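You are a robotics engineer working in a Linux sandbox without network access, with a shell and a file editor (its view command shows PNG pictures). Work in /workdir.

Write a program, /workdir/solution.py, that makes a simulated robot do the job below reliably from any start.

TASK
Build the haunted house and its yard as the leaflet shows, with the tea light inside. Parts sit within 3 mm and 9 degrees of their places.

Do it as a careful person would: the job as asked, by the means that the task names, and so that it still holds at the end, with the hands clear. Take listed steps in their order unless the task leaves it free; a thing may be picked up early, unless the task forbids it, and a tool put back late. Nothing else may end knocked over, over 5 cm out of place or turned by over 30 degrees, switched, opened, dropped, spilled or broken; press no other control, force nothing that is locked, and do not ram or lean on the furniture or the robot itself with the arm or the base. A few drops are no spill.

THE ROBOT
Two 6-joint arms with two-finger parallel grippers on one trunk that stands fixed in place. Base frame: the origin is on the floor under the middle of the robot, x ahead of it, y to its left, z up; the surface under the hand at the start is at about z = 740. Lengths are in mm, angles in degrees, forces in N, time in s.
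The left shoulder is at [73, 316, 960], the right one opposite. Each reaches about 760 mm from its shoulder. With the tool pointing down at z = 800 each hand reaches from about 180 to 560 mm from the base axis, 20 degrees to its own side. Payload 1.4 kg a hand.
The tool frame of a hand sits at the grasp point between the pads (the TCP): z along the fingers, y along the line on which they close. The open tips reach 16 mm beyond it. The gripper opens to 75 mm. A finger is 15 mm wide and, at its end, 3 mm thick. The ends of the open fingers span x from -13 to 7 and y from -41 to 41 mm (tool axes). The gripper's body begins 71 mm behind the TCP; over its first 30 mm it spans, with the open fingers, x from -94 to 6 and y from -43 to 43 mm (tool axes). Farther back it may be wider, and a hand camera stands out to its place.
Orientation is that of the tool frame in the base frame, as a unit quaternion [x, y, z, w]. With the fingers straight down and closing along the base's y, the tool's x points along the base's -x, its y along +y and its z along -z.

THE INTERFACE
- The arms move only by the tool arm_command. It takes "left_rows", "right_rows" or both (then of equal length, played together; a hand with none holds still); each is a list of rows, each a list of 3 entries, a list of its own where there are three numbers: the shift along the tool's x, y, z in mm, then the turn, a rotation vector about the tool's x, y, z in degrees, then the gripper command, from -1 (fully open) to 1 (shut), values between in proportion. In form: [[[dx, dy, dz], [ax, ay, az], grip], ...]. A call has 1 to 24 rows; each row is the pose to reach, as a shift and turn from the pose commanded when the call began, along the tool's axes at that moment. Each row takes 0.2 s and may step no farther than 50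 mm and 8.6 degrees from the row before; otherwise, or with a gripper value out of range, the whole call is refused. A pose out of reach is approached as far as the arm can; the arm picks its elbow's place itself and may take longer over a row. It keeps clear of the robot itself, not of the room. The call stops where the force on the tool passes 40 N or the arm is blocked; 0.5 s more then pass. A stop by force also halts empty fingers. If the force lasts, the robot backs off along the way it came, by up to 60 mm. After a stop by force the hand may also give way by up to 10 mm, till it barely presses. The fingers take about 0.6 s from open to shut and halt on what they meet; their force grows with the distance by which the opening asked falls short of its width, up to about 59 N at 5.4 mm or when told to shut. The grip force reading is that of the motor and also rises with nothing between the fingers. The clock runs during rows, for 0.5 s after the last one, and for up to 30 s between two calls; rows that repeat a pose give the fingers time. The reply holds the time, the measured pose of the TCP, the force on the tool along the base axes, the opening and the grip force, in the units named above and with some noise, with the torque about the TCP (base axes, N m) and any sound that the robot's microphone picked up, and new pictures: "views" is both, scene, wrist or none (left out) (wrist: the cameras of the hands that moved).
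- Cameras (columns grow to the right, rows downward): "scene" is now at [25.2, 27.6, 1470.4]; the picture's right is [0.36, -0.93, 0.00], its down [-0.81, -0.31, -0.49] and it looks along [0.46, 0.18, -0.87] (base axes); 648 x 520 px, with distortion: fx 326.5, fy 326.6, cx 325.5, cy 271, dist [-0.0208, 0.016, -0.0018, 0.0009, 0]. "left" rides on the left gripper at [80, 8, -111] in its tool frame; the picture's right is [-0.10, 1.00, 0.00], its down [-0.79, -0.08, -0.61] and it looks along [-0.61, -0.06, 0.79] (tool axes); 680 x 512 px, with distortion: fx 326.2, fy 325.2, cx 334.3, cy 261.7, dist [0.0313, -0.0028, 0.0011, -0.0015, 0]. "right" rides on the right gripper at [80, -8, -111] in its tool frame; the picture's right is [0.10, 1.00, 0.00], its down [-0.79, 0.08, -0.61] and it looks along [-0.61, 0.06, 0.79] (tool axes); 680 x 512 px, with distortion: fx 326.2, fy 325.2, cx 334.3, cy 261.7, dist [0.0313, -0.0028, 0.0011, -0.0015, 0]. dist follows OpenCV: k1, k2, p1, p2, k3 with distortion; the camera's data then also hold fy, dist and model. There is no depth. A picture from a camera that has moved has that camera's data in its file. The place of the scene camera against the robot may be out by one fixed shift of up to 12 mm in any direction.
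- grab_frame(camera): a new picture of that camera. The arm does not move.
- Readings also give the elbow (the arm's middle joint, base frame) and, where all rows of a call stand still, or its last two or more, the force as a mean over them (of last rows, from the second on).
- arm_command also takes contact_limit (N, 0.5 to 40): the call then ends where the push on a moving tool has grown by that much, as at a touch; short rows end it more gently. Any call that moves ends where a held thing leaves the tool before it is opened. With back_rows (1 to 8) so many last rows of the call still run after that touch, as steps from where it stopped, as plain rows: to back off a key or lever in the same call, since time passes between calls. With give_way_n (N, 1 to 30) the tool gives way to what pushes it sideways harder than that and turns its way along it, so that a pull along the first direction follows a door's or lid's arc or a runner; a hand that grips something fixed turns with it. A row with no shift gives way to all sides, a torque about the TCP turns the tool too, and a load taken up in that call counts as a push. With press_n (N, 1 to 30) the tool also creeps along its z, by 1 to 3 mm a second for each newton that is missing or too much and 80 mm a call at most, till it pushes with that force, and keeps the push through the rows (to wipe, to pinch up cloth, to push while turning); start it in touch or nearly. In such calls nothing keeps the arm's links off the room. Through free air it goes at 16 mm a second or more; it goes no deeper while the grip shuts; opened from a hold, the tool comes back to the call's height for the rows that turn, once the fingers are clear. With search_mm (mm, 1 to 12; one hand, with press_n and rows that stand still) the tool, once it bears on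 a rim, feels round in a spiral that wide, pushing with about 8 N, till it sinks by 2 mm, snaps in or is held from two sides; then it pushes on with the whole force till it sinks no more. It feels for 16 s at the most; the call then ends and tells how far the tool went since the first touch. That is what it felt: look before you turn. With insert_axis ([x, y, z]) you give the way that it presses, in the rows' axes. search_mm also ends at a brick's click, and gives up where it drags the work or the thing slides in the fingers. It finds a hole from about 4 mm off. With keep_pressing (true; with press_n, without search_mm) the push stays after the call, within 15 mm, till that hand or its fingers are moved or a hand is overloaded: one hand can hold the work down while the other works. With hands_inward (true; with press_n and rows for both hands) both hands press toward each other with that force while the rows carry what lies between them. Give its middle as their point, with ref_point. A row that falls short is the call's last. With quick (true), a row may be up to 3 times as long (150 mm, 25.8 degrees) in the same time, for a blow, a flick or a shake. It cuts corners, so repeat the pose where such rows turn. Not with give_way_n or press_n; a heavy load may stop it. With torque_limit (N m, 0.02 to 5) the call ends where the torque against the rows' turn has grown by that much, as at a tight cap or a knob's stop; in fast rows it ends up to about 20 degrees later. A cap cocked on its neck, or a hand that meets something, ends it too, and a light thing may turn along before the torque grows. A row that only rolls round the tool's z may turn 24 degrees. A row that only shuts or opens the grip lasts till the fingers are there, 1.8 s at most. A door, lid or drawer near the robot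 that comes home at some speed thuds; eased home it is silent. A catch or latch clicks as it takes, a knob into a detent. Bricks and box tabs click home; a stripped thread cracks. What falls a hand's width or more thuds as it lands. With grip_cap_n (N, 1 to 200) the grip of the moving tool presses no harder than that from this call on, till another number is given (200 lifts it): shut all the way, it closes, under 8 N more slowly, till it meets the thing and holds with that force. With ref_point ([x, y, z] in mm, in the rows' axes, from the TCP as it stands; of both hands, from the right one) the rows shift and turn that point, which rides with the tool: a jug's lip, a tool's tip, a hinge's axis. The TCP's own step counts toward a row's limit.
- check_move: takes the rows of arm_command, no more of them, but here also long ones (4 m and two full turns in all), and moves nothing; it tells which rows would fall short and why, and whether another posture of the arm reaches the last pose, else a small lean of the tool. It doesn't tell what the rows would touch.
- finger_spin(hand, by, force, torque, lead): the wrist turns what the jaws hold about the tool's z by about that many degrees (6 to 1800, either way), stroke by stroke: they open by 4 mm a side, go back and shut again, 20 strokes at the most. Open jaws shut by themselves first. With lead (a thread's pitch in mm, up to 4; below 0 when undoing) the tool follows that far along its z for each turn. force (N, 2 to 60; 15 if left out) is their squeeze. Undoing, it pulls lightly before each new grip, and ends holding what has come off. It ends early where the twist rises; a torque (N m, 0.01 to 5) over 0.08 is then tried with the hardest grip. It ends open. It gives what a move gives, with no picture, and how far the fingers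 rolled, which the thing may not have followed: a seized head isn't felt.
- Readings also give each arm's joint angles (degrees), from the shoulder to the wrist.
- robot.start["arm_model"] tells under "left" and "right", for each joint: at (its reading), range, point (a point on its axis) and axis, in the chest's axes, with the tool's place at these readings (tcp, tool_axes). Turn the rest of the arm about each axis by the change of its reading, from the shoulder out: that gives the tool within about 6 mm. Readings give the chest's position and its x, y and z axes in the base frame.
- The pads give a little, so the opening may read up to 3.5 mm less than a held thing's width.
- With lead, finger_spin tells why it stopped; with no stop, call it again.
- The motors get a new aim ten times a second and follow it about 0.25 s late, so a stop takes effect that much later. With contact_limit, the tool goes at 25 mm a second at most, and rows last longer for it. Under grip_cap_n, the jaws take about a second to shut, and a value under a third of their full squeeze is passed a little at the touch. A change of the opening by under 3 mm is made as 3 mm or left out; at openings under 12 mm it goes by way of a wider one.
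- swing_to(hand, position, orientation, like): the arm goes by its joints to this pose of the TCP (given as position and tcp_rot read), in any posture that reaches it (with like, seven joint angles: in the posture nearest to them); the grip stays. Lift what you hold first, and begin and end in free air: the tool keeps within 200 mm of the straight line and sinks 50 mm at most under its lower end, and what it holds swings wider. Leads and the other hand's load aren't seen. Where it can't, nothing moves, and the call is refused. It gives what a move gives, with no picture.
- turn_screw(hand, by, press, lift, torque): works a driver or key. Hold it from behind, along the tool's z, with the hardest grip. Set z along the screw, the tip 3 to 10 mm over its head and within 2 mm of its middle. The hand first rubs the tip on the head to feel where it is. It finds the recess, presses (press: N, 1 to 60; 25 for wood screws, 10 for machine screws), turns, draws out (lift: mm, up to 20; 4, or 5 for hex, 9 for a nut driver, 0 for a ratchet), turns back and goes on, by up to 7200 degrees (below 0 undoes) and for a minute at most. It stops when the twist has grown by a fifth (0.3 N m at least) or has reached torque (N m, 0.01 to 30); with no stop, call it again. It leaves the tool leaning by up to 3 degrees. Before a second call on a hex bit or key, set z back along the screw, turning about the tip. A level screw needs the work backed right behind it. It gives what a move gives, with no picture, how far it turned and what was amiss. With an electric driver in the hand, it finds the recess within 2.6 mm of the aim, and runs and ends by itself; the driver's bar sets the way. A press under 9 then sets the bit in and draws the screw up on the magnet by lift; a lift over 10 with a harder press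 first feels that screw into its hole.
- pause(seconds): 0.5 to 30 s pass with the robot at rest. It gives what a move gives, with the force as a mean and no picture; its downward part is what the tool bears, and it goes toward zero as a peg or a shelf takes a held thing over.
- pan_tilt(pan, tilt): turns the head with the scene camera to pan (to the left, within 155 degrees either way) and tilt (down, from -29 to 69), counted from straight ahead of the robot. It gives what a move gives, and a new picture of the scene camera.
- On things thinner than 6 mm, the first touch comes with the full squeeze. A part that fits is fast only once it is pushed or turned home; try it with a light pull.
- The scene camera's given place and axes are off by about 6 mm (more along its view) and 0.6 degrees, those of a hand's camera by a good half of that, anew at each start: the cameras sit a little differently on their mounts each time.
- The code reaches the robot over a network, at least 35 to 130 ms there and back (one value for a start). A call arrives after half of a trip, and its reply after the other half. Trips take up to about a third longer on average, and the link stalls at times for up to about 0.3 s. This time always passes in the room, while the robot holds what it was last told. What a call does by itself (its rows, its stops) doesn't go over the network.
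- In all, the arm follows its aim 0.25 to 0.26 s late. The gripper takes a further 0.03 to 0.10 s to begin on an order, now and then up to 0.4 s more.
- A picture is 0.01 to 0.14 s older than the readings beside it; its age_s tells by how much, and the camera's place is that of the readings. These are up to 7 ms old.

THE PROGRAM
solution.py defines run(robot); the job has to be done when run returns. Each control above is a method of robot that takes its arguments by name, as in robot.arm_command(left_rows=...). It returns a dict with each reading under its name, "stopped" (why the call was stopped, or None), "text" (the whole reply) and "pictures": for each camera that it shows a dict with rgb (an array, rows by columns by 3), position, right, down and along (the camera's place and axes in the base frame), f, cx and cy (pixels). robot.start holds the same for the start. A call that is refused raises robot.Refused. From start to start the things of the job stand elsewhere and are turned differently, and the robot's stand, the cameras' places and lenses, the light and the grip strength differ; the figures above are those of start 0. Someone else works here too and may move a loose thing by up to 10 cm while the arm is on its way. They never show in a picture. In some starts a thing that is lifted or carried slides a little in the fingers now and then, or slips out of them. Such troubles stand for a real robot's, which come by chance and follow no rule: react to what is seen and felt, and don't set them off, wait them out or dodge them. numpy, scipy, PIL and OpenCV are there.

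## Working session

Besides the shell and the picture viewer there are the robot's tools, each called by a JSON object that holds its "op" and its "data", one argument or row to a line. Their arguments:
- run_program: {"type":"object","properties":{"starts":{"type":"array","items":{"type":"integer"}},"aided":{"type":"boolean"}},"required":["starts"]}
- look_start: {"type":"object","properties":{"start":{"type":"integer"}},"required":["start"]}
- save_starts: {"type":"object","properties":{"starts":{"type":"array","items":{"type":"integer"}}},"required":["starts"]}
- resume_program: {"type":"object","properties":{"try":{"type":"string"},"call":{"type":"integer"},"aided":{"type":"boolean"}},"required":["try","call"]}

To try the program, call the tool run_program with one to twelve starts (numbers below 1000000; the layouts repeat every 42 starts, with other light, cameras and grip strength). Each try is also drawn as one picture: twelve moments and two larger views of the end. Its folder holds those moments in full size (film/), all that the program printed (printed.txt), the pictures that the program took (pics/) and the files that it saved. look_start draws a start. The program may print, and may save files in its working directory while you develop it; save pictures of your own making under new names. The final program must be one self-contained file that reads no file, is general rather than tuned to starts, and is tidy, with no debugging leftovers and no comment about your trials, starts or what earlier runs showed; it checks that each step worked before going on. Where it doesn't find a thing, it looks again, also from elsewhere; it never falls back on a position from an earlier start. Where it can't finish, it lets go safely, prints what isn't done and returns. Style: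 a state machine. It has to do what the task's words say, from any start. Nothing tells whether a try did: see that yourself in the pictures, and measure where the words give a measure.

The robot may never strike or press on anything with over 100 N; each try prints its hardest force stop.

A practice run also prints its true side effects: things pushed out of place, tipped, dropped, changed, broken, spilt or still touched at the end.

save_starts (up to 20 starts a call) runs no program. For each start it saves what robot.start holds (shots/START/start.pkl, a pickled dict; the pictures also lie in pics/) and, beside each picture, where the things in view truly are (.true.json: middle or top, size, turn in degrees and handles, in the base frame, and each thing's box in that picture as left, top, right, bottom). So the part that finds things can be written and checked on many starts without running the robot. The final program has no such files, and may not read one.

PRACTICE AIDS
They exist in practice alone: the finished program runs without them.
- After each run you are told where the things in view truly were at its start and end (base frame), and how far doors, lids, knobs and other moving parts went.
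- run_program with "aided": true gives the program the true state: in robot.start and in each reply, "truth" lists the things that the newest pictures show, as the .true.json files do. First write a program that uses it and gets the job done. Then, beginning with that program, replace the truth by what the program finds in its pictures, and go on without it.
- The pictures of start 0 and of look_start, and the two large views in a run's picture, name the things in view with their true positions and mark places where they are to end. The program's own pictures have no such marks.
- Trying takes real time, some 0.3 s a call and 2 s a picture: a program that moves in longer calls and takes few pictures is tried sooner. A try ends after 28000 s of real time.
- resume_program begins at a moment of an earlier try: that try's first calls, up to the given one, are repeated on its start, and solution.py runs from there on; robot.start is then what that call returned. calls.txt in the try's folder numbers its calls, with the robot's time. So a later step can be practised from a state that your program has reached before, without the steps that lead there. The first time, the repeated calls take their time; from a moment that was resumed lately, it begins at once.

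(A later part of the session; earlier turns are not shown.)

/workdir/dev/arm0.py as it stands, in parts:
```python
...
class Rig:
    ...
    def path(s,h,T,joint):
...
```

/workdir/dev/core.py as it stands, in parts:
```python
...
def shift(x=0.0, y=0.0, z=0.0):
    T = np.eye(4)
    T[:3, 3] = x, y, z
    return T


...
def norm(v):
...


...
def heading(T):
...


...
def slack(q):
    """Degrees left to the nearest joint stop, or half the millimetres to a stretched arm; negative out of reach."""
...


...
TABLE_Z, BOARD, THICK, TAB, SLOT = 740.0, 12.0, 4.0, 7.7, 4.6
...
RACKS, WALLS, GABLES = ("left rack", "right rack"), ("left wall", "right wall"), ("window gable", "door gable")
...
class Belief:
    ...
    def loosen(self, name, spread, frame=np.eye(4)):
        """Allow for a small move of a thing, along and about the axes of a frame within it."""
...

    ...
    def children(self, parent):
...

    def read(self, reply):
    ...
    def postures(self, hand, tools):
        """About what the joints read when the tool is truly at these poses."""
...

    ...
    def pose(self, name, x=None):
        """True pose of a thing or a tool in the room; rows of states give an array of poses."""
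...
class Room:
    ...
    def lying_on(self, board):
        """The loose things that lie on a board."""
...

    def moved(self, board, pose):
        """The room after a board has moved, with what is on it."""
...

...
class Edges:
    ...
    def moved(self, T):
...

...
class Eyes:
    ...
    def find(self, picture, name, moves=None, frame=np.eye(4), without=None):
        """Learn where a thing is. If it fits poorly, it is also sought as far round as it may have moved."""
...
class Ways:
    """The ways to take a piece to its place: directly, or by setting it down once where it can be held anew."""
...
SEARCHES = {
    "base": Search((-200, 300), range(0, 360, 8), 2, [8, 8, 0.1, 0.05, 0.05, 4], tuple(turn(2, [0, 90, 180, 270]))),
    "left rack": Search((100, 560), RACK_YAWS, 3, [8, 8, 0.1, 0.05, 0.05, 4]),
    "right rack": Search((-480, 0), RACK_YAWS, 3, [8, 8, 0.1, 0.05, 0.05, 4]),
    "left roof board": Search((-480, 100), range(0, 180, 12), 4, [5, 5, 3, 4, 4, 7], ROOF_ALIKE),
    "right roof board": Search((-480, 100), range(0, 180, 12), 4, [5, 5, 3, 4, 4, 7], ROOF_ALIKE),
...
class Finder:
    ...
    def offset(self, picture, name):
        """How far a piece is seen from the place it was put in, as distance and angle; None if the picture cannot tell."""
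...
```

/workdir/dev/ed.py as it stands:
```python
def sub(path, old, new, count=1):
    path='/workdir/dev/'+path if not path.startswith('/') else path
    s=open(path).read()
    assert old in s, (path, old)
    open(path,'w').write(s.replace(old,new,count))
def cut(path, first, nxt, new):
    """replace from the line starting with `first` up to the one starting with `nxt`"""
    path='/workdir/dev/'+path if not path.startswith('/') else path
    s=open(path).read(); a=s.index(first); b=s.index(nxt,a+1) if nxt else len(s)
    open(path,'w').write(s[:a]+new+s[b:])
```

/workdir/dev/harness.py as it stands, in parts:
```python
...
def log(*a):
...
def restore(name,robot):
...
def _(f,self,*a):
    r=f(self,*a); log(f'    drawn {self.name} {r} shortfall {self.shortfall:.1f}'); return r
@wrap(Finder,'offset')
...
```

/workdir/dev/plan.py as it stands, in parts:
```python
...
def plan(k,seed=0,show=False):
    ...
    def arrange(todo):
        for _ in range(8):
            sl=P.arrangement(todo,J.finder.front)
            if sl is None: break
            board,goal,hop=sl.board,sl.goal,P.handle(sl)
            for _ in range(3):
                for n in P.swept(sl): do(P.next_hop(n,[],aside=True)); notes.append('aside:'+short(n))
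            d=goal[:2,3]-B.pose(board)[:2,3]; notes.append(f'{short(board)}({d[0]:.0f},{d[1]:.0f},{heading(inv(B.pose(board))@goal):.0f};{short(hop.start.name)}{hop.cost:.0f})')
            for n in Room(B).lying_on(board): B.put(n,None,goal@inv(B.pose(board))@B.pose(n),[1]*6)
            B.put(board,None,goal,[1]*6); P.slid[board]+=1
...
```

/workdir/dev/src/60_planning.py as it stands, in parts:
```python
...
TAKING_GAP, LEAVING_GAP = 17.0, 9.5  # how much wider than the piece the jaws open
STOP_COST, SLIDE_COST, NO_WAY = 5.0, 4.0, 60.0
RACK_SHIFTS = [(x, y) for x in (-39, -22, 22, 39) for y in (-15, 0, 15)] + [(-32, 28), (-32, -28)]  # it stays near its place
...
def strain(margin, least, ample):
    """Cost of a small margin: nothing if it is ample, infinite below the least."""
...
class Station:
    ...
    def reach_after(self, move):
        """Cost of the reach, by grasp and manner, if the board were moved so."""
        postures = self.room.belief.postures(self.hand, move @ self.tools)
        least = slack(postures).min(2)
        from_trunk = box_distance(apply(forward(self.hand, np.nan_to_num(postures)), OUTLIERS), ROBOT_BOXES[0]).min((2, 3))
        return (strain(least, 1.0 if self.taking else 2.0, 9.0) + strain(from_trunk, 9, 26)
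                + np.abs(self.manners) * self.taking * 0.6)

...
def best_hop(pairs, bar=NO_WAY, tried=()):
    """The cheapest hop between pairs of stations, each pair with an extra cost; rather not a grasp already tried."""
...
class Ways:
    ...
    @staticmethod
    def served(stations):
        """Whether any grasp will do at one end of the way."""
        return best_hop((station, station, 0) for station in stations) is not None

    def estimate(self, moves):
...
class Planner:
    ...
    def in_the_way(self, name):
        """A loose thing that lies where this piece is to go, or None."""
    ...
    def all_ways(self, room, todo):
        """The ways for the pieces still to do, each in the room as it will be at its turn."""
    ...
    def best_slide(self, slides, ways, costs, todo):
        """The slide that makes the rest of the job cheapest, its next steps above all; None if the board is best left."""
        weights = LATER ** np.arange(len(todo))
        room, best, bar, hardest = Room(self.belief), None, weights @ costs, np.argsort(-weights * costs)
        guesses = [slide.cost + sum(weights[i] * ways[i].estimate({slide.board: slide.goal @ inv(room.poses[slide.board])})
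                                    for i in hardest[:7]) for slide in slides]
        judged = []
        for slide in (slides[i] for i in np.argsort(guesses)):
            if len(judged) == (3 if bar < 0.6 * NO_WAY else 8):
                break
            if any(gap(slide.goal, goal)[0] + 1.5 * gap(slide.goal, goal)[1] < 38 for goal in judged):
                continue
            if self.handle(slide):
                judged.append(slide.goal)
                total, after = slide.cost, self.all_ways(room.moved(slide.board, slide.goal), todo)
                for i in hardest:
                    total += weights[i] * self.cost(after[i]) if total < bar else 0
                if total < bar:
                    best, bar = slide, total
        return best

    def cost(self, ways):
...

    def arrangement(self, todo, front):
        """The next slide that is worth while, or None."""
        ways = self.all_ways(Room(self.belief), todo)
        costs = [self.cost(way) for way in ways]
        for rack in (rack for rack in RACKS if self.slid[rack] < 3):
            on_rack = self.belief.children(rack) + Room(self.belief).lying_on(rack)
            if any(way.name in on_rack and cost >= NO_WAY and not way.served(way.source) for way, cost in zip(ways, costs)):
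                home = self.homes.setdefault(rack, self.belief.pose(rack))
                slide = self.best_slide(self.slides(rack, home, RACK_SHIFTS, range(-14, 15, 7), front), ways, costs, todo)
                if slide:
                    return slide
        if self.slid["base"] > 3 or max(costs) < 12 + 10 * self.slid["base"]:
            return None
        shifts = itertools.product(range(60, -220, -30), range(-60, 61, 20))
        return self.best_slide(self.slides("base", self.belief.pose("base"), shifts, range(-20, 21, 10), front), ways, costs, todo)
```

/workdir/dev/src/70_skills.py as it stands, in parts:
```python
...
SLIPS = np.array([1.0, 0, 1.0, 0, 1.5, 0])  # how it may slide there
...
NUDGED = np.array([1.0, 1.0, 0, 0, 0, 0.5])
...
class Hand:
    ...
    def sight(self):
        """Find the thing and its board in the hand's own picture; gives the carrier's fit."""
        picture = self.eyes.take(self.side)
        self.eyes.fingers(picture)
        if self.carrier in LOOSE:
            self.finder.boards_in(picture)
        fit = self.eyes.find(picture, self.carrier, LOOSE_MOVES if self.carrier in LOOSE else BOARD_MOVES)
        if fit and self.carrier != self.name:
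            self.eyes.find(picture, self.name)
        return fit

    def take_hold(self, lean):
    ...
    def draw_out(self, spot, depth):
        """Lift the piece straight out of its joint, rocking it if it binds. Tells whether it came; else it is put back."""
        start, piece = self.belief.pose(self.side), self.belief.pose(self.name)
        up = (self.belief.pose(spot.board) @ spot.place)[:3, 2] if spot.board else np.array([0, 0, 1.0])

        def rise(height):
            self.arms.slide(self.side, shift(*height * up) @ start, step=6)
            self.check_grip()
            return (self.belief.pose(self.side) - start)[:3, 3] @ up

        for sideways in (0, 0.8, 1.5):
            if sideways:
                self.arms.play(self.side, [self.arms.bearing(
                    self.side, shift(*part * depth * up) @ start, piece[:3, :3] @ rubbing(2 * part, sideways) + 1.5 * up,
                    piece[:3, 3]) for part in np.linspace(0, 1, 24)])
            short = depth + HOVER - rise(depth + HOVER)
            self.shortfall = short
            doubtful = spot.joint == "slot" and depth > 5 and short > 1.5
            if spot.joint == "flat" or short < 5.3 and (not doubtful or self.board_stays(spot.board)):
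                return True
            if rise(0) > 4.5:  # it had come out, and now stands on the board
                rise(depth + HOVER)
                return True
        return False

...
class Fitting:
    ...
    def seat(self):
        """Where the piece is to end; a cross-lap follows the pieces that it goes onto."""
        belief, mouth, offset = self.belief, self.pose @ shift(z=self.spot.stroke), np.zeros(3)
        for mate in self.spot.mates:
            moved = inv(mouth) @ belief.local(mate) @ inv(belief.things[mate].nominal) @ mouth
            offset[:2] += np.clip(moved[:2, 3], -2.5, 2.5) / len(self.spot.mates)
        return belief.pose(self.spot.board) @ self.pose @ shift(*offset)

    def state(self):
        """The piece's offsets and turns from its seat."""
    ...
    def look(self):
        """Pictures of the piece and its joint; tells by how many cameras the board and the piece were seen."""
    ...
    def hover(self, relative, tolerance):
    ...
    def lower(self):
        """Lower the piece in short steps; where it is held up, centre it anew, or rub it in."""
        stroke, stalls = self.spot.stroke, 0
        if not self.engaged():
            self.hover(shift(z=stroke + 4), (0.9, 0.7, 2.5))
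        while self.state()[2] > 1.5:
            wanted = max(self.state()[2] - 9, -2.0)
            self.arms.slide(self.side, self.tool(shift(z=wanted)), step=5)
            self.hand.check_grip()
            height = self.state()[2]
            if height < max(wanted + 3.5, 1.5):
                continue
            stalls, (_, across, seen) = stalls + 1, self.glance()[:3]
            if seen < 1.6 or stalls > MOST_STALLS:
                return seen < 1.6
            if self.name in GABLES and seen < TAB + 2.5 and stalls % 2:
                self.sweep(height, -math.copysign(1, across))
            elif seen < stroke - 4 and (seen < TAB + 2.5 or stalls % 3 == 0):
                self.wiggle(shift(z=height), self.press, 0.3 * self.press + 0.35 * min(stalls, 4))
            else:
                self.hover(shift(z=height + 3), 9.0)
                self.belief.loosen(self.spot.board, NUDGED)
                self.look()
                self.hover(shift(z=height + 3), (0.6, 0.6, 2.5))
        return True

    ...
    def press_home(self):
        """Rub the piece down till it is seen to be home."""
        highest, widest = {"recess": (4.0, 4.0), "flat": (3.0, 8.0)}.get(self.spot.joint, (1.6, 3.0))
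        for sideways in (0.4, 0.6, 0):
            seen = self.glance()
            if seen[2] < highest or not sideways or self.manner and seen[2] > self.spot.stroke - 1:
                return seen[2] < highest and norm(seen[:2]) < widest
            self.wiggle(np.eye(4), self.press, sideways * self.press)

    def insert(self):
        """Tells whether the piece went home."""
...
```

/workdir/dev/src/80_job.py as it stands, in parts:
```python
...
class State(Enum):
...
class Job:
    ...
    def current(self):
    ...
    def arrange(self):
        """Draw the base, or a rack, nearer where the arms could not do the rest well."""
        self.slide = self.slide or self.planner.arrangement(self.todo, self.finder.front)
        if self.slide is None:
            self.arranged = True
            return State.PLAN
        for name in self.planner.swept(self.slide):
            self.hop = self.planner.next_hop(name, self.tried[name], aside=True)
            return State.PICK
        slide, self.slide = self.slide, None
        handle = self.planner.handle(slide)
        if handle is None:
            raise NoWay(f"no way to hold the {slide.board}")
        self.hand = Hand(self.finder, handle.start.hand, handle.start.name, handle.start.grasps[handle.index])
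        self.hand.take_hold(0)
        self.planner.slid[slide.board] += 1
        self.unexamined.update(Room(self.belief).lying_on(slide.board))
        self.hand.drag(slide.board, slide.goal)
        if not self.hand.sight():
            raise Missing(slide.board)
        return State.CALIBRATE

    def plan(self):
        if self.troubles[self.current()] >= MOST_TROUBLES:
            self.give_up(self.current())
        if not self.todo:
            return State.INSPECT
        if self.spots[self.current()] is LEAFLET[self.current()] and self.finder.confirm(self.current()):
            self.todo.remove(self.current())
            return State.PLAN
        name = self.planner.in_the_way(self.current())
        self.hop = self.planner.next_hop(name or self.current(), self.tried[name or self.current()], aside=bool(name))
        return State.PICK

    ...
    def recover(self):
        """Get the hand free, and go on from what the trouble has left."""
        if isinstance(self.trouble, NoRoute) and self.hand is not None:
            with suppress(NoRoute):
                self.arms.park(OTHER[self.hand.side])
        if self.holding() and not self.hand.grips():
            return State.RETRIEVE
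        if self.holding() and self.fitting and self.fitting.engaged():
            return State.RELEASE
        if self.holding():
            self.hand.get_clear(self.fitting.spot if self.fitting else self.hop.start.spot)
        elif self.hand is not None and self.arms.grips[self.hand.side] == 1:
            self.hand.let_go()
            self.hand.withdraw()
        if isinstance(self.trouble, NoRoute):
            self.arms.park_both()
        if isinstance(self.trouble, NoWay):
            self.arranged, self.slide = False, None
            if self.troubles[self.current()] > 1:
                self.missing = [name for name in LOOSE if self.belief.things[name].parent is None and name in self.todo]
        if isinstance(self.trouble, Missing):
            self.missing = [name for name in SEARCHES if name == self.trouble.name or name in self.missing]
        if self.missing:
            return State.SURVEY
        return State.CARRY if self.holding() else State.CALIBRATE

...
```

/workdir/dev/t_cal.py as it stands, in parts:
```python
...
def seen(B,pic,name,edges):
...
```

```bash
cd /workdir/dev; cat > /tmp/e1.py <<'EOF'
import sys; sys.path.insert(0,'/workdir/dev')
from ed import *
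P='src/60_planning.py'
sub(P,"STOP_COST, SLIDE_COST, NO_WAY = 5.0, 4.0, 60.0","STOP_COST, SLIDE_COST, MARGINAL, NO_WAY = 5.0, 4.0, 25.0, 75.0")
sub(P,"""        return (strain(least, 1.0 if self.taking else 2.0, 9.0) + strain(from_trunk, 9, 26)
""","""        return (strain(least, 0.3 if self.taking else 1.3, 9.0) + MARGINAL * (least < 2) + strain(from_trunk, 9, 26)
""")
sub(P,'''    def served(stations):
        """Whether any grasp will do at one end of the way."""
        return best_hop((station, station, 0) for station in stations) is not None
''','''    def served(stations, bar=NO_WAY):
        """Whether any grasp will do at one end of the way."""
        return best_hop(((station, station, 0) for station in stations), 2 * bar) is not None
''')
sub(P,"3 if bar < 0.6 * NO_WAY else 8","3 if max(costs) < MARGINAL or bar < 1.4 * MARGINAL else 8") if False else None
sub(P,"3 if bar < 0.6 * NO_WAY else 8","3 if bar < NO_WAY / 2 else 8")
cut(P,"    def arrangement(self, todo, front):",None,'''    def rack_slide(self, todo, front):
        """A slide that brings a piece from the edge of the arms' reach well into it, or None."""
        room = Room(self.belief)
        ways = self.all_ways(room, todo)
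        for rack in (rack for rack in RACKS if self.slid[rack] < 3):
            on_rack = self.belief.children(rack) + room.lying_on(rack)
            if any(way.name in on_rack and not way.served(way.source, MARGINAL) for way in ways):
                slides = self.slides(rack, self.homes.setdefault(rack, room.poses[rack]), RACK_SHIFTS, range(-14, 15, 7), front)
                slide = self.best_slide(slides, ways, [self.cost(way) for way in ways], todo)
                if slide:
                    return slide
        return None

    def base_slide(self, todo, front):
        """A slide of the base that is worth while, or None."""
        ways = self.all_ways(Room(self.belief), todo)
        costs = [self.cost(way) for way in ways]
        if self.slid["base"] > 3 or max(costs) < 12 + 10 * self.slid["base"]:
            return None
        shifts = itertools.product(range(60, -220, -30), range(-60, 61, 20))
        return self.best_slide(self.slides("base", self.belief.pose("base"), shifts, range(-20, 21, 10), front), ways, costs, todo)
''')
J='src/80_job.py'
sub(J,"""        self.slide = self.slide or self.planner.arrangement(self.todo, self.finder.front)
""","""        rest = self.todo, self.finder.front
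        self.slide = self.slide or self.planner.rack_slide(*rest) or self.planner.base_slide(*rest)
""")
sub(J,"""        name = self.planner.in_the_way(self.current())
""","""        self.slide = self.planner.rack_slide(self.todo, self.finder.front)
        if self.slide:
            return State.ARRANGE
        name = self.planner.in_the_way(self.current())
""")
sub(J,"""            self.missing = [name for name in SEARCHES if name == self.trouble.name or name in self.missing]
""","""            self.missing = [name for name in SEARCHES if name == self.trouble.name or name in self.missing]
            self.arranged &= self.trouble.name != "base"
""")
S='src/70_skills.py'
sub(S,"""            offset[:2] += np.clip(moved[:2, 3], -2.5, 2.5) / len(self.spot.mates)
""","""            offset[:2] += np.clip(moved[:2, 3], -2.5, 2.5) / len(self.spot.mates)
        if self.name == "bat":  # a push on the ridge's outer end would lever it up
            offset[1] += 0.8 * self.pose[1, 1]
""")
sub(S,"""            self.eyes.find(picture, self.name)
        state = self.state()
""","""            self.eyes.find(picture, self.name, 6 * SLIPS if picture.camera == self.watcher else None, self.hand.grasp.pose)
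        state = self.state()
""")
sub(S,"""            height = self.state()[2]
            if height < max(wanted + 3.5, 1.5):
                continue
""","""            _, across, height = self.state()[:3]
            if height < 1.5 or height < wanted + 3.5 and abs(across) < 3.2:
                continue
""")
sub(S,"""            elif seen < stroke - 4 and (seen < TAB + 2.5 or stalls % 3 == 0):
""","""            elif seen < stroke - 4 and (seen < TAB + 2.5 and abs(across) < 2.5 or stalls % 3 == 0):
""")
sub(S,"""                self.hover(shift(z=height + 3), 9.0)
                self.belief.loosen(self.spot.board, NUDGED)
                self.look()
                self.hover(shift(z=height + 3), (0.6, 0.6, 2.5))
""","""                eased = shift(z=height + np.clip(abs(across), 3, 6))
                self.hover(eased, 9.0)
                self.belief.loosen(self.spot.board, NUDGED)
                self.look()
                self.hover(eased, (0.6, 0.6, 2.5))
""")
sub(S,"""            if seen[2] < highest or not sideways or self.manner and seen[2] > self.spot.stroke - 1:
""","""            missed = self.manner and seen[2] > self.spot.stroke - 1 and (self.spot.joint != "slot" or norm(seen[:2]) > 1.8)
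            if seen[2] < highest or not sideways or missed:
""")
sub(S,"            self.shortfall = short\n","")
sub('harness.py',"log(f'    drawn {self.name} {r} shortfall {self.shortfall:.1f}')","log(f'    drawn {self.name} {r}')")
sub('plan.py',"sl=P.arrangement(todo,J.finder.front)","sl=P.rack_slide(todo,J.finder.front) or P.base_slide(todo,J.finder.front)")
EOF
python3 /tmp/e1.py && ./build.sh && (time (seq 0 41 | xargs -P2 -n 21 python3 plan.py > /tmp/plan_new.txt)) 2>&1 | tail -3; sort -n /tmp/plan_new.txt | cut -c1-260
```

```text
real	8m3.003s
user	15m47.652s
sys	0m0.428s
 0 base 504,149,-89 front 290 cpu 27+4 base(-90,20,-10;base3) E:ridge ridge=6 stop:pumpk5 stop:ghost5
 1 base 390,17,-93 front 162 cpu 25+6 lrack(39,0,-7;rwall1) bat=6 stop:ftree6 stop:pumpk5
 2 base 486,149,-90 front 263 cpu 21+3 base(-120,0,10;base2) stop:pumpk5 stop:ghost6
 3 base 503,67,-86 front 338 cpu 38+5 lrack(-39,-15,0;rwall1) rrack(-22,0,-7;rgrave1) stop:tlight8 stop:wgable7 stop:ftree8 stop:pumpk5
 4 base 425,60,-90 front 219 cpu 4+3 stop:ftree5 stop:pumpk5
 5 base 450,129,-177 front 316 cpu 38+9 lrack(-39,0,-7;rwall1) base(-60,-20,0;base2) stop:lrboard11 stop:lgrave14 E:lgrave lgrave=7 stop:pumpk14 E:pumpk pumpk=8 stop:ghost6 stop:lfence6
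 6 base 425,60,-90 front 225 cpu 3+2 stop:ftree5 stop:pumpk5
 7 base 406,-34,-88 front 227 cpu 5+4 stop:lrboard9 stop:ftree5 stop:pumpk5
 8 base 475,10,-90 front 290 cpu 5+5 stop:wgable7 stop:lrboard9 stop:ftree5 stop:pumpk6 stop:ghost6
 9 base 478,8,-89 front 276 cpu 4+4 stop:wgable7 stop:lrboard8 stop:ftree5 stop:pumpk6 stop:ghost6
10 base 525,110,-90 front 328 cpu 42+2 lrack(-39,15,14;rwall1) base(-90,0,0;base2) stop:ftree5 stop:pumpk5
11 base 500,45,10 front 323 cpu 40+8 aside:rrboard base(-120,0,10;base2) stop:rrboard9 stop:lgrave11 E:lgrave lgrave=6 E:rgrave rgrave=8 stop:ghost5
12 base 392,64,-95 front 290 cpu 5+3 stop:ftree5 stop:pumpk5
13 base 383,63,-87 front 215 cpu 4+4 stop:pumpk5 stop:ghost6
14 base 586,-40,-89 front 369 cpu 40+2 lrack(-39,15,14;rwall1) rrack(-39,0,-0;rgrave1) aside:lrboard base(-120,0,10;base3) stop:ftree5
15 base 389,52,-88 front 282 cpu 4+5 stop:ftree7 stop:pumpk5 ghost=7
16 base 496,60,-85 front 291 cpu 5+5 stop:tlight8 wgable=7 stop:lrboard8 stop:ftree7 pumpk=6
17 base 447,68,-87 front 220 cpu 4+2 E:ridge ridge=6 stop:ftree5 stop:pumpk5
18 base 465,15,10 front 340 cpu 58+7 lrack(-32,28,-7;rwall1) base(-60,0,0;base2) stop:rrboard10 stop:lgrave11 E:lgrave lgrave=6 E:rgrave rgrave=7 stop:ghost5
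19 base 457,163,-94 front 286 cpu 4+3 E:ridge ridge=9 stop:pumpk5 stop:ghost5
20 base 498,3,-88 front 271 cpu 3+3 stop:wgable9 stop:ftree6 stop:ghost6
21 base 455,167,-89 front 240 cpu 6+4 E:ridge ridge=6 stop:pumpk5
22 base 535,162,-92 front 337 cpu 73+7 lrack(-39,0,-0;lwall1) base(-90,0,-0;base6) stop:tlight8 E:ridge ridge=7 stop:pumpk5 stop:ghost5 lfence=6
23 base 303,15,94 front 190 cpu 4+3 ridge=6 bat=8 stop:pumpk6
24 base 443,115,178 front 289 cpu 51+11 base(-90,0,-0;base2) stop:lrboard10 stop:lgrave12 E:lgrave lgrave=6 E:rgrave rgrave=9 stop:ghost6 | base(60,-20,-0;ghost2)
25 base 383,-49,-5 front 233 cpu 41+4 aside:rrboard base(-30,20,10;base2) E:rgrave rgrave=7 stop:ghost7
26 base 425,-40,-90 front 232 cpu 5+4 stop:lrboard8 stop:ftree5 stop:pumpk5
27 base 394,65,-90 front 180 cpu 16+3 lrack(39,-15,0;lwall1) stop:ftree5 stop:pumpk5
28 base 551,16,-96 front 339 cpu 37+3 lrack(-39,15,14;lwall1) base(-90,20,10;base3) stop:lrboard8 stop:ftree5 stop:ghost6
29 base 491,109,-95 front 279 cpu 6+6 stop:tlight8 stop:wgable10 stop:ridge9 stop:ftree6 stop:pumpk5
30 base 470,119,-89 front 267 cpu 6+6 stop:tlight8 stop:ftree6 stop:pumpk5
31 base 539,-42,4 front 311 cpu 41+8 aside:rrboard base(-150,0,10;base2) stop:lgrave11 E:lgrave lgrave=6 E:rgrave rgrave=7 stop:ghost10
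32 base 454,108,-91 front 263 cpu 6+7 stop:tlight9 E:ridge ridge=7 stop:ftree5 stop:pumpk5
33 base 488,5,-91 front 336 cpu 18+4 lrack(-39,0,-0;rwall1) stop:wgable8 stop:lrboard8 stop:ftree5 stop:pumpk6 stop:ghost6
34 base 471,51,-92 front 267 cpu 4+3 stop:ftree5 stop:pumpk5
35 base 410,11,-81 front 224 cpu 4+4 stop:lrboard10 stop:ftree5
36 base 500,109,-89 front 286 cpu 20+3 aside:rrboard base(-120,0,-0;base3) stop:lrboard8 stop:pumpk5
37 base 491,167,-87 front 275 cpu 6+6 E:ridge ridge=9 stop:rrboard9 stop:ftree9 stop:pumpk5
38 base 508,-2,-89 front 278 cpu 6+6 stop:wgable10 stop:ridge10 stop:lrboard8 stop:ftree6 stop:pumpk9 stop:ghost5
39 base 458,12,-89 front 271 cpu 4+4 stop:lrboard8 stop:ftree5 stop:pumpk5 stop:ghost6
40 base 443,22,-91 front 286 cpu 4+4 stop:lrboard8 stop:ftree5 stop:pumpk5 stop:ghost6
41 base 525,110,-90 front 318 cpu 16+2 base(-150,0,0;base2) stop:pumpk5
```

```bash
cd /workdir/dev; cat > /tmp/t1.py <<'EOF'
import sys; sys.path.insert(0,'/workdir/dev')
import os; os.chdir('/tmp')
from harness import *
import glob
class R: pass
for run in sys.argv[1:]:
    cks=sorted(glob.glob(f'/workdir/runs/{run}/ck_*.pkl'))
    for ck in cks[:3]+cks[len(cks)//2:len(cks)//2+1]:
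        J,state,n=restore(ck,None); t=time.process_time()
        ways=Ways(Room(J.belief),J.spots,'right fence')
        sl=[slack(J.belief.postures(s.hand,s.tools)).min(2).max() for s in ways.source]
        s=J.planner.rack_slide(J.todo,J.finder.front)
        print(run,n,state.name,J.current(),np.round(sl,1),s and (s.board,np.round(s.goal[:2,3]-J.belief.pose(s.board)[:2,3]),round(heading(inv(J.belief.pose(s.board))@s.goal))),f'{time.process_time()-t:.1f}s',flush=True)
EOF
python3 /tmp/t1.py 025_start228 & python3 /tmp/t1.py 025_start243; wait
```

```text
025_start243 26 PLAN tea light [-90.    1.3] ('right rack', array([-22., -15.]), -14) 12.5s
025_start243 32 CARRY tea light [-90.    1.3] ('right rack', array([-22.,   0.]), 7) 12.1s
025_start228 26 ARRANGE tea light [-90.    1.2] ('right rack', array([-39.,  15.]), 0) 33.2s
025_start243 48 PLAN left wall [-90.    1.3] ('right rack', array([-39.,  15.]), 0) 11.9s
025_start243 357 CARRY bat [-90.    0.9] ('right rack', array([-39.,  15.]), 0) 8.1s
025_start228 38 PLAN tea light [-90.    1.1] ('right rack', array([-39., -15.]), -14) 26.0s
025_start228 47 CARRY tea light [-90.   1.] ('right rack', array([-39., -15.]), -14) 25.6s
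025_start228 312 CARRY bat [-90.    0.9] ('right rack', array([-39., -15.]), -14) 16.4s
```

```bash
cd /workdir/dev; cat src/35_room.py src/40_vision.py; python3 -m pyflakes core.py 2>&1 | head; awk '{ if (length($0)>132) print FILENAME": "FNR": "length($0) }' src/*.py
```

```text
# --------------------------------------------------------------------------
# The room at one moment: what is in the way of a hand or of a camera
# --------------------------------------------------------------------------

FAR = 30.0  # clearances are not told apart beyond this
ROBOT_BOXES = np.array([[(-90, -450, 790), (170, 450, 866)], [(-70, -30, 860), (10, 50, 1600)]], float)
HOME = np.array([-8, -5, 100, 62, 90, -8.0])
PARKED = np.array([-45, -10, 100, 70, 90, 0.0])


def box_distance(points, box):
    beyond = np.maximum(box[0] - points, points - box[1])
    return norm(np.maximum(beyond, 0)) + np.minimum(beyond.max(-1), 0)


class Room:
    def __init__(self, belief):
        self.belief = belief
        self.poses = {name: belief.pose(name) for name in belief.things}
        self.tools = {hand: belief.pose(hand) for hand in SIDE}
        self.postures = {hand: arm.joints for hand, arm in belief.arms.items()}
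        self.openings = {hand: arm.opening for hand, arm in belief.arms.items()}
        self.loads = {hand: belief.children(hand) for hand in SIDE}
        self.keep_out = list(belief.keep_out)

    def suppose(self, hand, tool, opening=None):
        """Imagine a hand, with its load, at another pose."""
        for name in self.loads[hand]:
            self.poses[name] = tool @ inv(self.tools[hand]) @ self.poses[name]
        self.tools[hand], self.postures[hand] = tool, np.nan_to_num(self.belief.postures(hand, tool))
        self.openings[hand] = self.openings[hand] if opening is None else opening
        return self

    def with_poses(self, poses):
        room = copy.copy(self)
        room.poses = self.poses | poses
        return room

    def lying_on(self, board):
        """The loose things that lie on a board."""
        size = SHAPES[kind_of(board)][0].box[1, :2]
        return [name for name in LOOSE if self.belief.things[name].parent is None
                and (abs((inv(self.poses[board]) @ self.poses[name])[:2, 3]) < size).all()]

    def moved(self, board, pose):
        """The room after a board has moved, with what is on it."""
        move = pose @ inv(self.poses[board])
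        return self.with_poses({name: move @ self.poses[name]
                                for name in [board, *self.belief.children(board), *self.lying_on(board)]})

    def emptied(self):
        """The room with nothing in the hands."""
        room = copy.copy(self)
        room.loads = {hand: [] for hand in SIDE}
        return room

    def solids(self, skip=()):
        return [(name, prism, pose @ prism.frame) for name, pose in self.poses.items() if name not in skip
                for prism in SHAPES[kind_of(name)]]

    def distances(self, points, skip=()):
        """Distance of each point (n, 3) to the things and to the table."""
        least = np.minimum(points[:, 2] - TABLE_Z, FAR)
        for _, prism, frame in self.solids(skip):
            corners = apply(frame, block(*prism.box.T))
            low, high = corners.min(0) - FAR, corners.max(0) + FAR
            near = np.flatnonzero(points[:, 2] < high[2])
            near = near[((points[near] > low) & (points[near] < high)).all(1)]
            least[near] = np.minimum(least[near], prism.distance(apply(inv(frame), points[near])))
        return least

    def skin(self, hand, opening):
        """Points on a hand and its load, in the tool's frame."""
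        return np.concatenate([hand_skin(hand, round(opening))] + [
            apply(inv(self.tools[hand]) @ self.poses[name], SKINS[kind_of(name)]) for name in self.loads[hand]])

    def balls(self, hand, tools):
        return arm_balls(links(hand, np.nan_to_num(self.belief.postures(hand, tools))))

    def clearance(self, hand, tools, opening=None, skip=(), alone=False, rough=False):
        """Least room round an arm, its hand and its load, for each of an array of tool poses."""
        opening = self.openings[hand] if opening is None else opening
        skin = self.skin(hand, opening)
        skip = [*skip, *self.loads[hand], *(self.loads[OTHER[hand]] if alone else ())]
        points = apply(tools, skin[::3] if rough else skin)
        least = self.distances(points.reshape(-1, 3), skip).reshape(points.shape[:2]).min(1)
        few = points[:, ::1 if rough else 3]
        balls = self.balls(hand, tools)
        boxes = [(np.eye(4), box) for box in ROBOT_BOXES] + self.keep_out
        for frame, box in boxes:
            least = np.minimum(least, box_distance(apply(inv(frame), few), box).min(1))
        for frame, box in boxes + [(frame, prism.box) for _, prism, frame in self.solids(skip)]:
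            least = np.minimum(least, (box_distance(apply(inv(frame), balls[:, 2:]), box) - ARM_RADII[2:]).min(1))
        own = norm(few[:, :, None] - balls[:, None, :10]) - ARM_RADII[:10] + 10
        least = np.minimum(least, own.min((1, 2)))
        return least if alone else np.minimum(least, self._from_other_arm(hand, few, balls))

    def from_other_arm(self, hand, tools):
        return self._from_other_arm(hand, apply(tools, self.skin(hand, self.openings[hand])[::3]), self.balls(hand, tools))

    def _from_other_arm(self, hand, points, balls):
        other = OTHER[hand]
        theirs = arm_balls(links(other, self.postures[other]))
        between_arms = norm(balls[:, :, None] - theirs) - ARM_BERTHS[:, None] - ARM_BERTHS
        least = np.minimum(between_arms.min((1, 2)), (norm(points[:, :, None] - theirs) - ARM_BERTHS).min((1, 2)))
        for hull, frame in hand_solids(other, self.openings[other]):
            back = inv(self.tools[other] @ frame)
            least = np.minimum(least, hull.distance(apply(back, points)).min(1))
            least = np.minimum(least, (hull.distance(apply(back, balls)) - ARM_BERTHS).min(1))
        return least - 10

    def hidden(self, points, eye, camera, skip=(), snug=()):
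        """Which points an eye does not see. Things in `snug` may touch the points."""
        hidden = np.zeros(len(points), bool)
        for name, prism, frame in self.solids(skip):
            back = inv(frame)
            hidden |= prism.hides(apply(back, points), apply(back, [eye])[0], -0.35 if name in snug else 1.0)
        for box in ROBOT_BOXES[:1]:
            hidden |= np.less(*ray_in_box(points, eye, box))
        for hand in SIDE:
            for hull, frame in hand_solids(hand, self.openings[hand])[:-2 if hand == camera else None]:
                back = inv(self.tools[hand] @ frame)
                hidden |= hull.hides(apply(back, points), apply(back, [eye])[0], 1.0 if hand == camera else 2.5)
            balls = arm_balls(links(hand, self.postures[hand])) - eye
            ways = points - eye
            along = np.clip(ways @ balls.T / (ways**2).sum(1)[:, None], 0, 1)
            hidden |= (norm(along[..., None] * ways[:, None] - balls) < ARM_RADII).any(1)
        return hidden

    def edges_seen(self, name, view, camera, lens):
        """The edges of a thing that a camera at the pose `view` shows."""
        pose = self.poses[name]
        edges = facing_edges(SHAPES[kind_of(name)], (inv(pose) @ view)[:3, 3])
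        points = apply(inv(view) @ pose, edges.points)
        edges = edges[lens.shows(lens.project(points)) & (points[:, 2] > 30)]
        snug = [self.belief.things[name].parent, *BOARDS]
        return edges[~self.hidden(apply(pose, edges.points), view[:3, 3], camera, [name], snug)]

    def route(self, hand, goal, rng, margin=14.0):
        """Postures that lead to the goal with room to spare, or None."""
        ends = np.array([self.postures[hand], goal])
        tools = self.belief.tools(hand, ends)
        at_ends = self.clearance(hand, tools)

        def free(a, b):
            count = int(way_length(hand, a, b) / 14) + 2
            way = self.belief.tools(hand, a + np.linspace(0, 1, count)[:, None] * (b - a))
            need = np.minimum(margin, np.min([at_ends[i] - 2 + 0.15 * gap(tools[i], way)[0] for i in (0, 1)], 0))
            return all((self.clearance(hand, way[k::3]) >= need[k::3]).all() for k in range(min(3, count)))

        nodes = [*ends, HOME]
        for q, tool in zip(ends, tools):
            nodes += [q - (0, lift, 0, 0, 0, 0) for lift in (7, 18, 35)]
            nodes += [self.belief.postures(hand, T) for T in (shift(z=40) @ tool, shift(z=100) @ tool, tool @ shift(z=-50))]
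        known = {}
        for _ in range(4):
            nodes = nodes[:2] + [q for q in nodes[2:] if slack(q) > 0.5]
            way = lazy_search(np.array(nodes), free, known)
            if way is not None:
                return [nodes[i] for i in way[1:]]
            more = ends[rng.integers(0, 2, 40)] + rng.normal(0, 18, (40, 6)) - (0, 15, 0, 0, 0, 0)
            more = more[slack(more) > 2]
            nodes += list(more[self.clearance(hand, self.belief.tools(hand, more)) > margin][:8])
        return None


def way_length(hand, a, b):
    """About how far the hand's farthest point goes between two postures."""
    distances, angles = gap(*(lambda way: (way[:-1], way[1:]))(forward(hand, a + np.linspace(0, 1, 5)[:, None] * (b - a))))
    return distances.sum() + 1.5 * angles.sum()


def lazy_search(nodes, free, known, most=40):
    """Shortest way from node 0 to node 1; only the links that it would use are checked."""
    lengths = norm((nodes[:, None] - nodes) * (1, 1, 1, 0.6, 0.6, 0.4)) + 5
    for _ in range(most):
        for (i, j), is_free in known.items():
            lengths[i, j] = lengths[j, i] = lengths[i, j] if is_free else np.inf
        costs, before = dijkstra(lengths, indices=0, return_predecessors=True)
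        if np.isinf(costs[1]):
            return None
        way = [1]
        while way[0] != 0:
            way.insert(0, before[way[0]])
        for link in (tuple(sorted(pair)) for pair in zip(way, way[1:])):
            if link not in known:
                known[link] = free(nodes[link[0]], nodes[link[1]])
            if not known[link]:
                break
        else:
            return way
    return None
# --------------------------------------------------------------------------
# Seeing: the models' edges are fitted to the edges in a picture
# --------------------------------------------------------------------------


class Lens:
    def __init__(self, data):
        self.focal = np.array([data["f"], data.get("fy", data["f"])], float)
        self.centre = np.array([data["cx"], data["cy"]], float)
        self.dist = np.array(data.get("dist", np.zeros(5)), float)
        self.size = np.array(data["rgb"].shape[1::-1])

    def project(self, points):
        """Pixels of points given in the camera's frame."""
        depth = np.maximum(points[..., 2], 1.0)
        x, y = np.clip(points[..., 0] / depth, -2, 2), np.clip(points[..., 1] / depth, -2, 2)
        k1, k2, p1, p2, k3 = self.dist
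        r = x * x + y * y
        radial = 1 + r * (k1 + r * (k2 + r * k3))
        return self.centre + self.focal * np.stack([x * radial + 2 * p1 * x * y + p2 * (r + 2 * x * x),
                                                    y * radial + p1 * (r + 2 * y * y) + 2 * p2 * x * y], -1)

    def shows(self, pixels, border=5):
        return ((pixels > border) & (pixels < self.size - 1 - border)).all(-1)


class Picture(Lens):
    def __init__(self, camera, data):
        super().__init__(data)
        self.camera = camera
        u, _, v = np.linalg.svd(np.array([data["right"], data["down"], data["along"]], float).T)
        self.given = shift(*data["position"])
        self.given[:3, :3] = u @ v
        self.rgb = cv2.GaussianBlur(np.asarray(data["rgb"], np.float32), (0, 0), 0.7)
        self.light = (self.rgb.mean(2) + self.rgb.max(2)) / 2
        self._maps = {}

    def sample(self, image, pixels):
        pixels = pixels.astype(np.float32)
        return cv2.remap(image, pixels[..., 0], pixels[..., 1], cv2.INTER_CUBIC, borderMode=cv2.BORDER_REPLICATE)

    def edge_maps(self, blur):
        """Nearness to an edge: eight maps by the way it brightens, eight for colour edges of either way."""
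        if not self._maps:
            level = cv2.GaussianBlur(self.light, (0, 0), 2) + 40
            dx, dy = (cv2.Sobel(np.dstack([self.light, self.rgb]), -1, *d, scale=1 / 8) / level[..., None]
                      for d in ((1, 0), (0, 1)))
            maps = []
            for angle in np.radians(np.arange(0, 180, 45)):
                across = dx * math.cos(angle) + dy * math.sin(angle)
                clean = abs(across) - 0.8 * abs(dy * math.cos(angle) - dx * math.sin(angle))
                maps.append((clean[..., 0] * (across[..., 0] > 0), clean[..., 0] * (across[..., 0] < 0),
                             clean[..., 1:].max(2)))
            order = [m[k] for k in (0, 1, 2) for m in maps]
            self._maps[0] = [np.uint8(np.clip(m / 0.06 - 0.2, 0, 1) * 255) for m in order]
        if blur not in self._maps:
            disc = cv2.getStructuringElement(cv2.MORPH_ELLIPSE, (2 * (blur // 2) + 1,) * 2)
            near = [cv2.GaussianBlur(cv2.dilate(m, disc), (0, 0), blur / 2) for m in self._maps[0]]
            near = [cv2.addWeighted(m, 0.5, cv2.blur(m, (6 * blur + 15,) * 2), -0.3, 80) for m in near]
            self._maps[blur] = np.array(near + near[8:])
        return self._maps[blur]


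@dataclass
class Edges:
    """Sample points on a model's edges, in the model's frame."""
    points: np.ndarray
    tangents: np.ndarray
    bright: np.ndarray
    known: np.ndarray
    lengths: np.ndarray

    def __getitem__(self, keep):
        return Edges(*(values[keep] for values in vars(self).values()))

    def __len__(self):
        return len(self.points)

    @staticmethod
    def join(several):
        return Edges(*(np.concatenate(x) for x in zip(*(vars(e).values() for e in several))))

    def moved(self, T):
        R = T[:3, :3].T
        return Edges(apply(T, self.points), self.tangents @ R, self.bright @ R, self.known, self.lengths)

    def in_picture(self, lens, T):
        """Pixels, unit normals toward the brighter side, and weights by length in the picture."""
        pixels = lens.project(apply(T, self.points))
        along = (lens.project(apply(T, self.points + 0.1 * self.tangents)) - pixels) * 10
        normals = unit(along @ [[0, 1], [-1, 0]])
        side = ((lens.project(apply(T, self.points + 0.1 * self.bright)) - pixels) * normals).sum(-1)
        return pixels, normals * np.where(side < 0, -1, 1)[..., None], np.minimum(norm(along) * self.lengths / 3, 1.5)


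def facing_edges(shape, eye):
    """A shape's edges that the shape itself does not hide from an eye in its frame."""
    edges = Edges.join([Edges(*prism.edges(apply(inv(prism.frame), [eye])[0])).moved(prism.frame)
                        for prism in shape if prism.face != "hidden"])
    for prism in shape:
        back = inv(prism.frame)
        edges = edges[~prism.hides(apply(back, edges.points), apply(back, [eye])[0], -0.35)]
    return edges


def finger_edges(opening):
    """The outlines of the two fingertips as the hand's own camera sees them, in the tool's frame."""
    rows = []
    for side in (1, -1):
        for a, b, bright in (((6.5, 2.3, 13), (6.5, 5.6, -9), (0, 1, 0)), ((-5.4, 0, 12.8), (-30, 0, -20.4), (0, -1, 0)),
                             ((6.5, 0.5, 14.5), (6.5, 1.7, 14.5), (0, 0, 1))):
            a, b = (np.multiply(np.add(p, (0, opening / 2, 0)), (1, side, 1)) for p in (a, b))
            for part in np.linspace(0, 1, max(4, int(norm(b - a) / 2))):
                rows.append((a + part * (b - a), unit(b - a), np.multiply(bright, (1.0, side, 1)), True, 2.0))
    return Edges(*(np.array(x) for x in zip(*rows)))


def edge_scores(picture, edges, poses, blur, most=160):
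    """How well the edges lie on the picture's, for each of an array of poses (model in camera)."""
    edges = edges[np.unique(np.linspace(0, len(edges) - 1, most).astype(int))]
    maps, scores = picture.edge_maps(blur), []
    for some in np.array_split(poses, 1 + len(poses) // 500):
        alike = some if np.ptp(some[:, :3, :3], axis=0).max() > 0.4 else some[:1]
        _, normals, weights = edges.in_picture(picture, alike)
        bins = np.int32(np.round(np.arctan2(normals[..., 1], normals[..., 0]) / (math.pi / 4))) % 8 + 8 * ~edges.known
        pixels = picture.project(apply(some, edges.points))
        index = np.int32(np.clip(pixels, 0, picture.size - 1) + 0.49)
        found = (maps[bins, index[..., 1], index[..., 0]] - 80.0) / 127 * picture.shows(pixels, 1)
        scores.append((found * weights).sum(1) / weights.sum(1))
    return np.concatenate(scores)


def pixel_jacobian(picture, edges, T):
    """Pixels per unit of a twist of the model, shaped (point, 2, 6)."""
    moved = picture.project(apply(T @ twist(np.vstack([np.zeros(6), 0.01 * np.eye(6)])), edges.points))
    return np.moveaxis(moved[1:] - moved[0], 0, -1) / 0.01


def coarse_fit(picture, edges, T, prior, rng):
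    """The twist, within the prior's spread, that brings the edges near the picture's."""
    J = pixel_jacobian(picture, edges, T)
    doubt = math.sqrt(np.einsum("nia,ab,nib->n", J, prior, J).mean())
    best, spread, unlikely = np.zeros(6), 1.7 * prior, inv(prior)
    for blur in (b for b in (8, 4, 2, 2) if doubt > 0.55 * b):
        tries = rng.multivariate_normal(best, spread, int(np.clip(25 * doubt**2, 500, 5000)), method="eigh")
        tries[0] = best
        scores = edge_scores(picture, edges, T @ twist(tries), blur)
        scores -= 0.003 * np.einsum("na,ab,nb->n", tries, unlikely, tries)
        best = tries[np.argmax(scores)]
        spread = inv(unlikely + np.einsum("nia,nib->ab", J, J) / len(edges) / (0.45 * blur)**2)
        doubt = min(doubt, 2.0 * blur)
    return best


@dataclass
class Fit:
    pose: np.ndarray  # model in camera
    covariance: np.ndarray
    share: float  # of the expected edges that were found
    amount: float  # of edge that was found
    surprise: float  # squared distance from what was expected, in standard deviations
    found: bool = False
    lesson: tuple = ()  # what the belief needs to learn from it

    def __bool__(self):
        return bool(self.found)


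def edge_offsets(picture, edges, pixels, normals, reach):
    """For each sample the places of the two clearest edges along its normal, and their clearness."""
    steps = np.arange(-reach - 1, reach + 1.01, 0.5)
    probes = pixels[:, None] + steps[:, None] * normals[:, None]
    light, colour = picture.sample(picture.light, probes), picture.sample(picture.rgb, probes)
    slope = np.where(edges.known[:, None], light[:, 2:] - light[:, :-2], norm(colour[:, 2:] - colour[:, :-2]) / 1.5)
    clear = slope / (light.mean(1, keepdims=True) + 40)
    before, here, after = slope[:, :-2], slope[:, 1:-1], slope[:, 2:]
    peaks = np.where((here >= before) & (here > after), clear[:, 1:-1], 0)
    places = steps[2:-2] + 0.25 * (before - after) / np.minimum(before - 2 * here + after, -1e-6)
    order = np.argsort(-peaks, 1)[:, :2]
    peaks = np.take_along_axis(peaks, order, 1)
    peaks[:, 1] *= peaks[:, 1] > 0.35 * peaks[:, 0]
    return np.take_along_axis(places, order, 1), np.clip(peaks / 0.04 - 0.7, 0, 1) * picture.shows(pixels, 3)[:, None]


def fine_fit(picture, edges, T, prior, start):
    """Robust least squares of the edge distances, from the twist `start` on."""
    d, unlikely = start.copy(), inv(prior)
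    for reach, width in ((4, 1.5), (3, 0.8), (2.5, 0.6)):
        pixels, normals, weights = edges.in_picture(picture, T @ twist(d))
        J = np.einsum("ni,nia->na", normals, pixel_jacobian(picture, edges, T @ twist(d)))
        places, clear = edge_offsets(picture, edges, pixels, normals, reach)
        step = np.zeros(6)
        for _ in range(6):
            misses = places - (J @ step)[:, None]
            belief = clear / (1 + (misses / width)**2)**1.5
            pick = np.arange(len(edges)), belief.argmax(1)
            w = weights * belief[pick] / (0.35 + weights.sum() / 300)
            information = (J.T * w) @ J
            step = np.linalg.solve(information + unlikely, (J.T * w) @ places[pick] - unlikely @ d)
        d = untwist(twist(d) @ twist(step))
    amount = (weights * clear[pick] * (abs(misses[pick]) < 1.2)).sum()
    return Fit(T @ twist(d), inv(information + unlikely), amount / weights.sum(), amount, d @ unlikely @ d)
python3.13: No module named pyflakes
src/25_bodies.py: 89: 154
src/28_kit.py: 118: 133
src/60_planning.py: 265: 143
src/65_finding.py: 156: 142
```

```bash
cd /workdir/dev; grep -h "PRINT" ../runs/02[0-5]_*/log.txt | sed 's/.*PRINT //' | sort | uniq -c | sort -rn | head -50; grep -l "not between" ../runs/0*/log.txt; python3 - <<'EOF'
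import ast,collections,re
src=open('core.py').read(); t=ast.parse(src)
words=collections.Counter(re.findall(r'[A-Za-z_]\w*',src))
names=set()
for n in ast.walk(t):
    if isinstance(n,(ast.FunctionDef,ast.ClassDef)): names.add(n.name)
    if isinstance(n,ast.Name) and isinstance(n.ctx,ast.Store): names.add(n.id)
    if isinstance(n,ast.Attribute) and isinstance(n.ctx,ast.Store): names.add(n.attr)
    if isinstance(n,ast.arg): names.add(n.arg)
    if isinstance(n,ast.alias): names.add(n.asname or n.name)
print([n for n in names if words[n]<2])
loads={n.attr for n in ast.walk(t) if isinstance(n,ast.Attribute) and isinstance(n.ctx,ast.Load)}
print({n.attr for n in ast.walk(t) if isinstance(n,ast.Attribute) and isinstance(n.ctx,ast.Store)}-loads)
for f in ast.walk(t):
    if isinstance(f,ast.FunctionDef):
        st={n.id for n in ast.walk(f) if isinstance(n,ast.Name) and isinstance(n.ctx,ast.Store)}|{a.arg for a in f.args.args}
        ld={n.id for n in ast.walk(f) if isinstance(n,ast.Name) and isinstance(n.ctx,ast.Load)}
        u=st-ld-{'_','self'}
        if u: print(f.name,u)
EOF
```

```text
     62 fit: the forked tree does not go in
     24 plan: no way to move the right fence
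     23 The haunted house and its yard are built.
     17 fit: the base is not where it was
     16 plan: no way to move the pumpkin
     15 fit: the ghost does not go in
      9 fit: the right fence does not go in
      9 fit: the left gravestone does not go in
      8 plan: no way to move the right roof board
      8 plan: no way to move the left roof board
      8 plan: no way to move the left fence
      8 pick: the left roof board is not between the fingers
      7 variant {'want': (-0.5, -1.8), 'depth': -0.7, 'press': 1.0, 'pulls': (1.4, 0.8, 0.8)}
      7 fit: the window gable does not go in
      7 fit: the right wall does not go in
      6 fit: the right roof board does not go in
      6 fit: the left wall does not go in
      6 fit: the left fence does not go in
      6 Not done: right wall
      5 plan: no way to move the right gravestone
      5 Not done: right fence
      4 pick: the left rack is not where it was
      4 fit: the right gravestone does not go in
      3 pick: the forked tree is not between the fingers
      3 pick: the base is not where it was
      3 pick: no free way for the right arm
      3 fit: the tea light does not go in
      3 fit: the pumpkin does not go in
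      3 fit: the left roof board does not go in
      3 Not done: ghost, left fence, right fence
      2 survey: the left arm fell short: row 10 (row 10: joint 4 at its end (1 is at the shoulder); short by 19.0 mm and 4.0 degrees)
      2 pick: the tea light is not where it was
      2 Not done: tea light, left wall, right wall
      2 Not done: left wall
      1 survey: the left arm fell short: row 10 (row 10: joint 4 at its end (1 is at the shoulder); short by 30.0 mm and 6.0 degrees)
      1 survey: the left arm fell short: row 10 (row 10: joint 4 at its end (1 is at the shoulder); short by 29.0 mm and 6.0 degrees)
      1 survey: the left arm fell short: row 10 (row 10: joint 4 at its end (1 is at the shoulder); short by 28.0 mm and 6.0 degrees)
      1 survey: the left arm fell short: row 10 (row 10: joint 4 at its end (1 is at the shoulder); short by 27.0 mm and 6.0 degrees)
      1 survey: the left arm fell short: row 10 (row 10: joint 4 at its end (1 is at the shoulder); short by 20.0 mm and 4.0 degrees)
      1 survey: the left arm fell short: row 10 (row 10: joint 4 at its end (1 is at the shoulder); short by 11.0 mm and 2.0 degrees)
      1 recover: the left arm fell short: row 13 (row 13: the arm would meet the other arm; short by 3.0 mm and 0.0 degrees)
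      1 recover: the left arm fell short: row 12 (row 12: the arm would meet the other arm; short by 4.0 mm and 0.0 degrees)
      1 pick: the tea light is not between the fingers
      1 pick: the tea light has moved
      1 pick: the left roof board has moved
      1 fit: the right rack is not where it was
      1 fit: the left arm fell short: row 1 (row 1: the arm would meet the other arm; short by 6.0 mm and 0.0 degrees)
      1 fit: the left arm fell short: row 1 (row 1: the arm would meet the other arm; short by 3.0 mm and 1.0 degrees)
      1 fit: a pose is out of the right arm's reach
      1 check: the left roof board does not sit in its place
../runs/021_start22/log.txt
../runs/022_start140/log.txt
../runs/024_start208/log.txt
['__getitem__', 'arrange', '__bool__', 'check', 'release', '__len__', 'retrieve', 'finish', 'carry', 'plan', 'recover', 'inspect']
{'force'}
```

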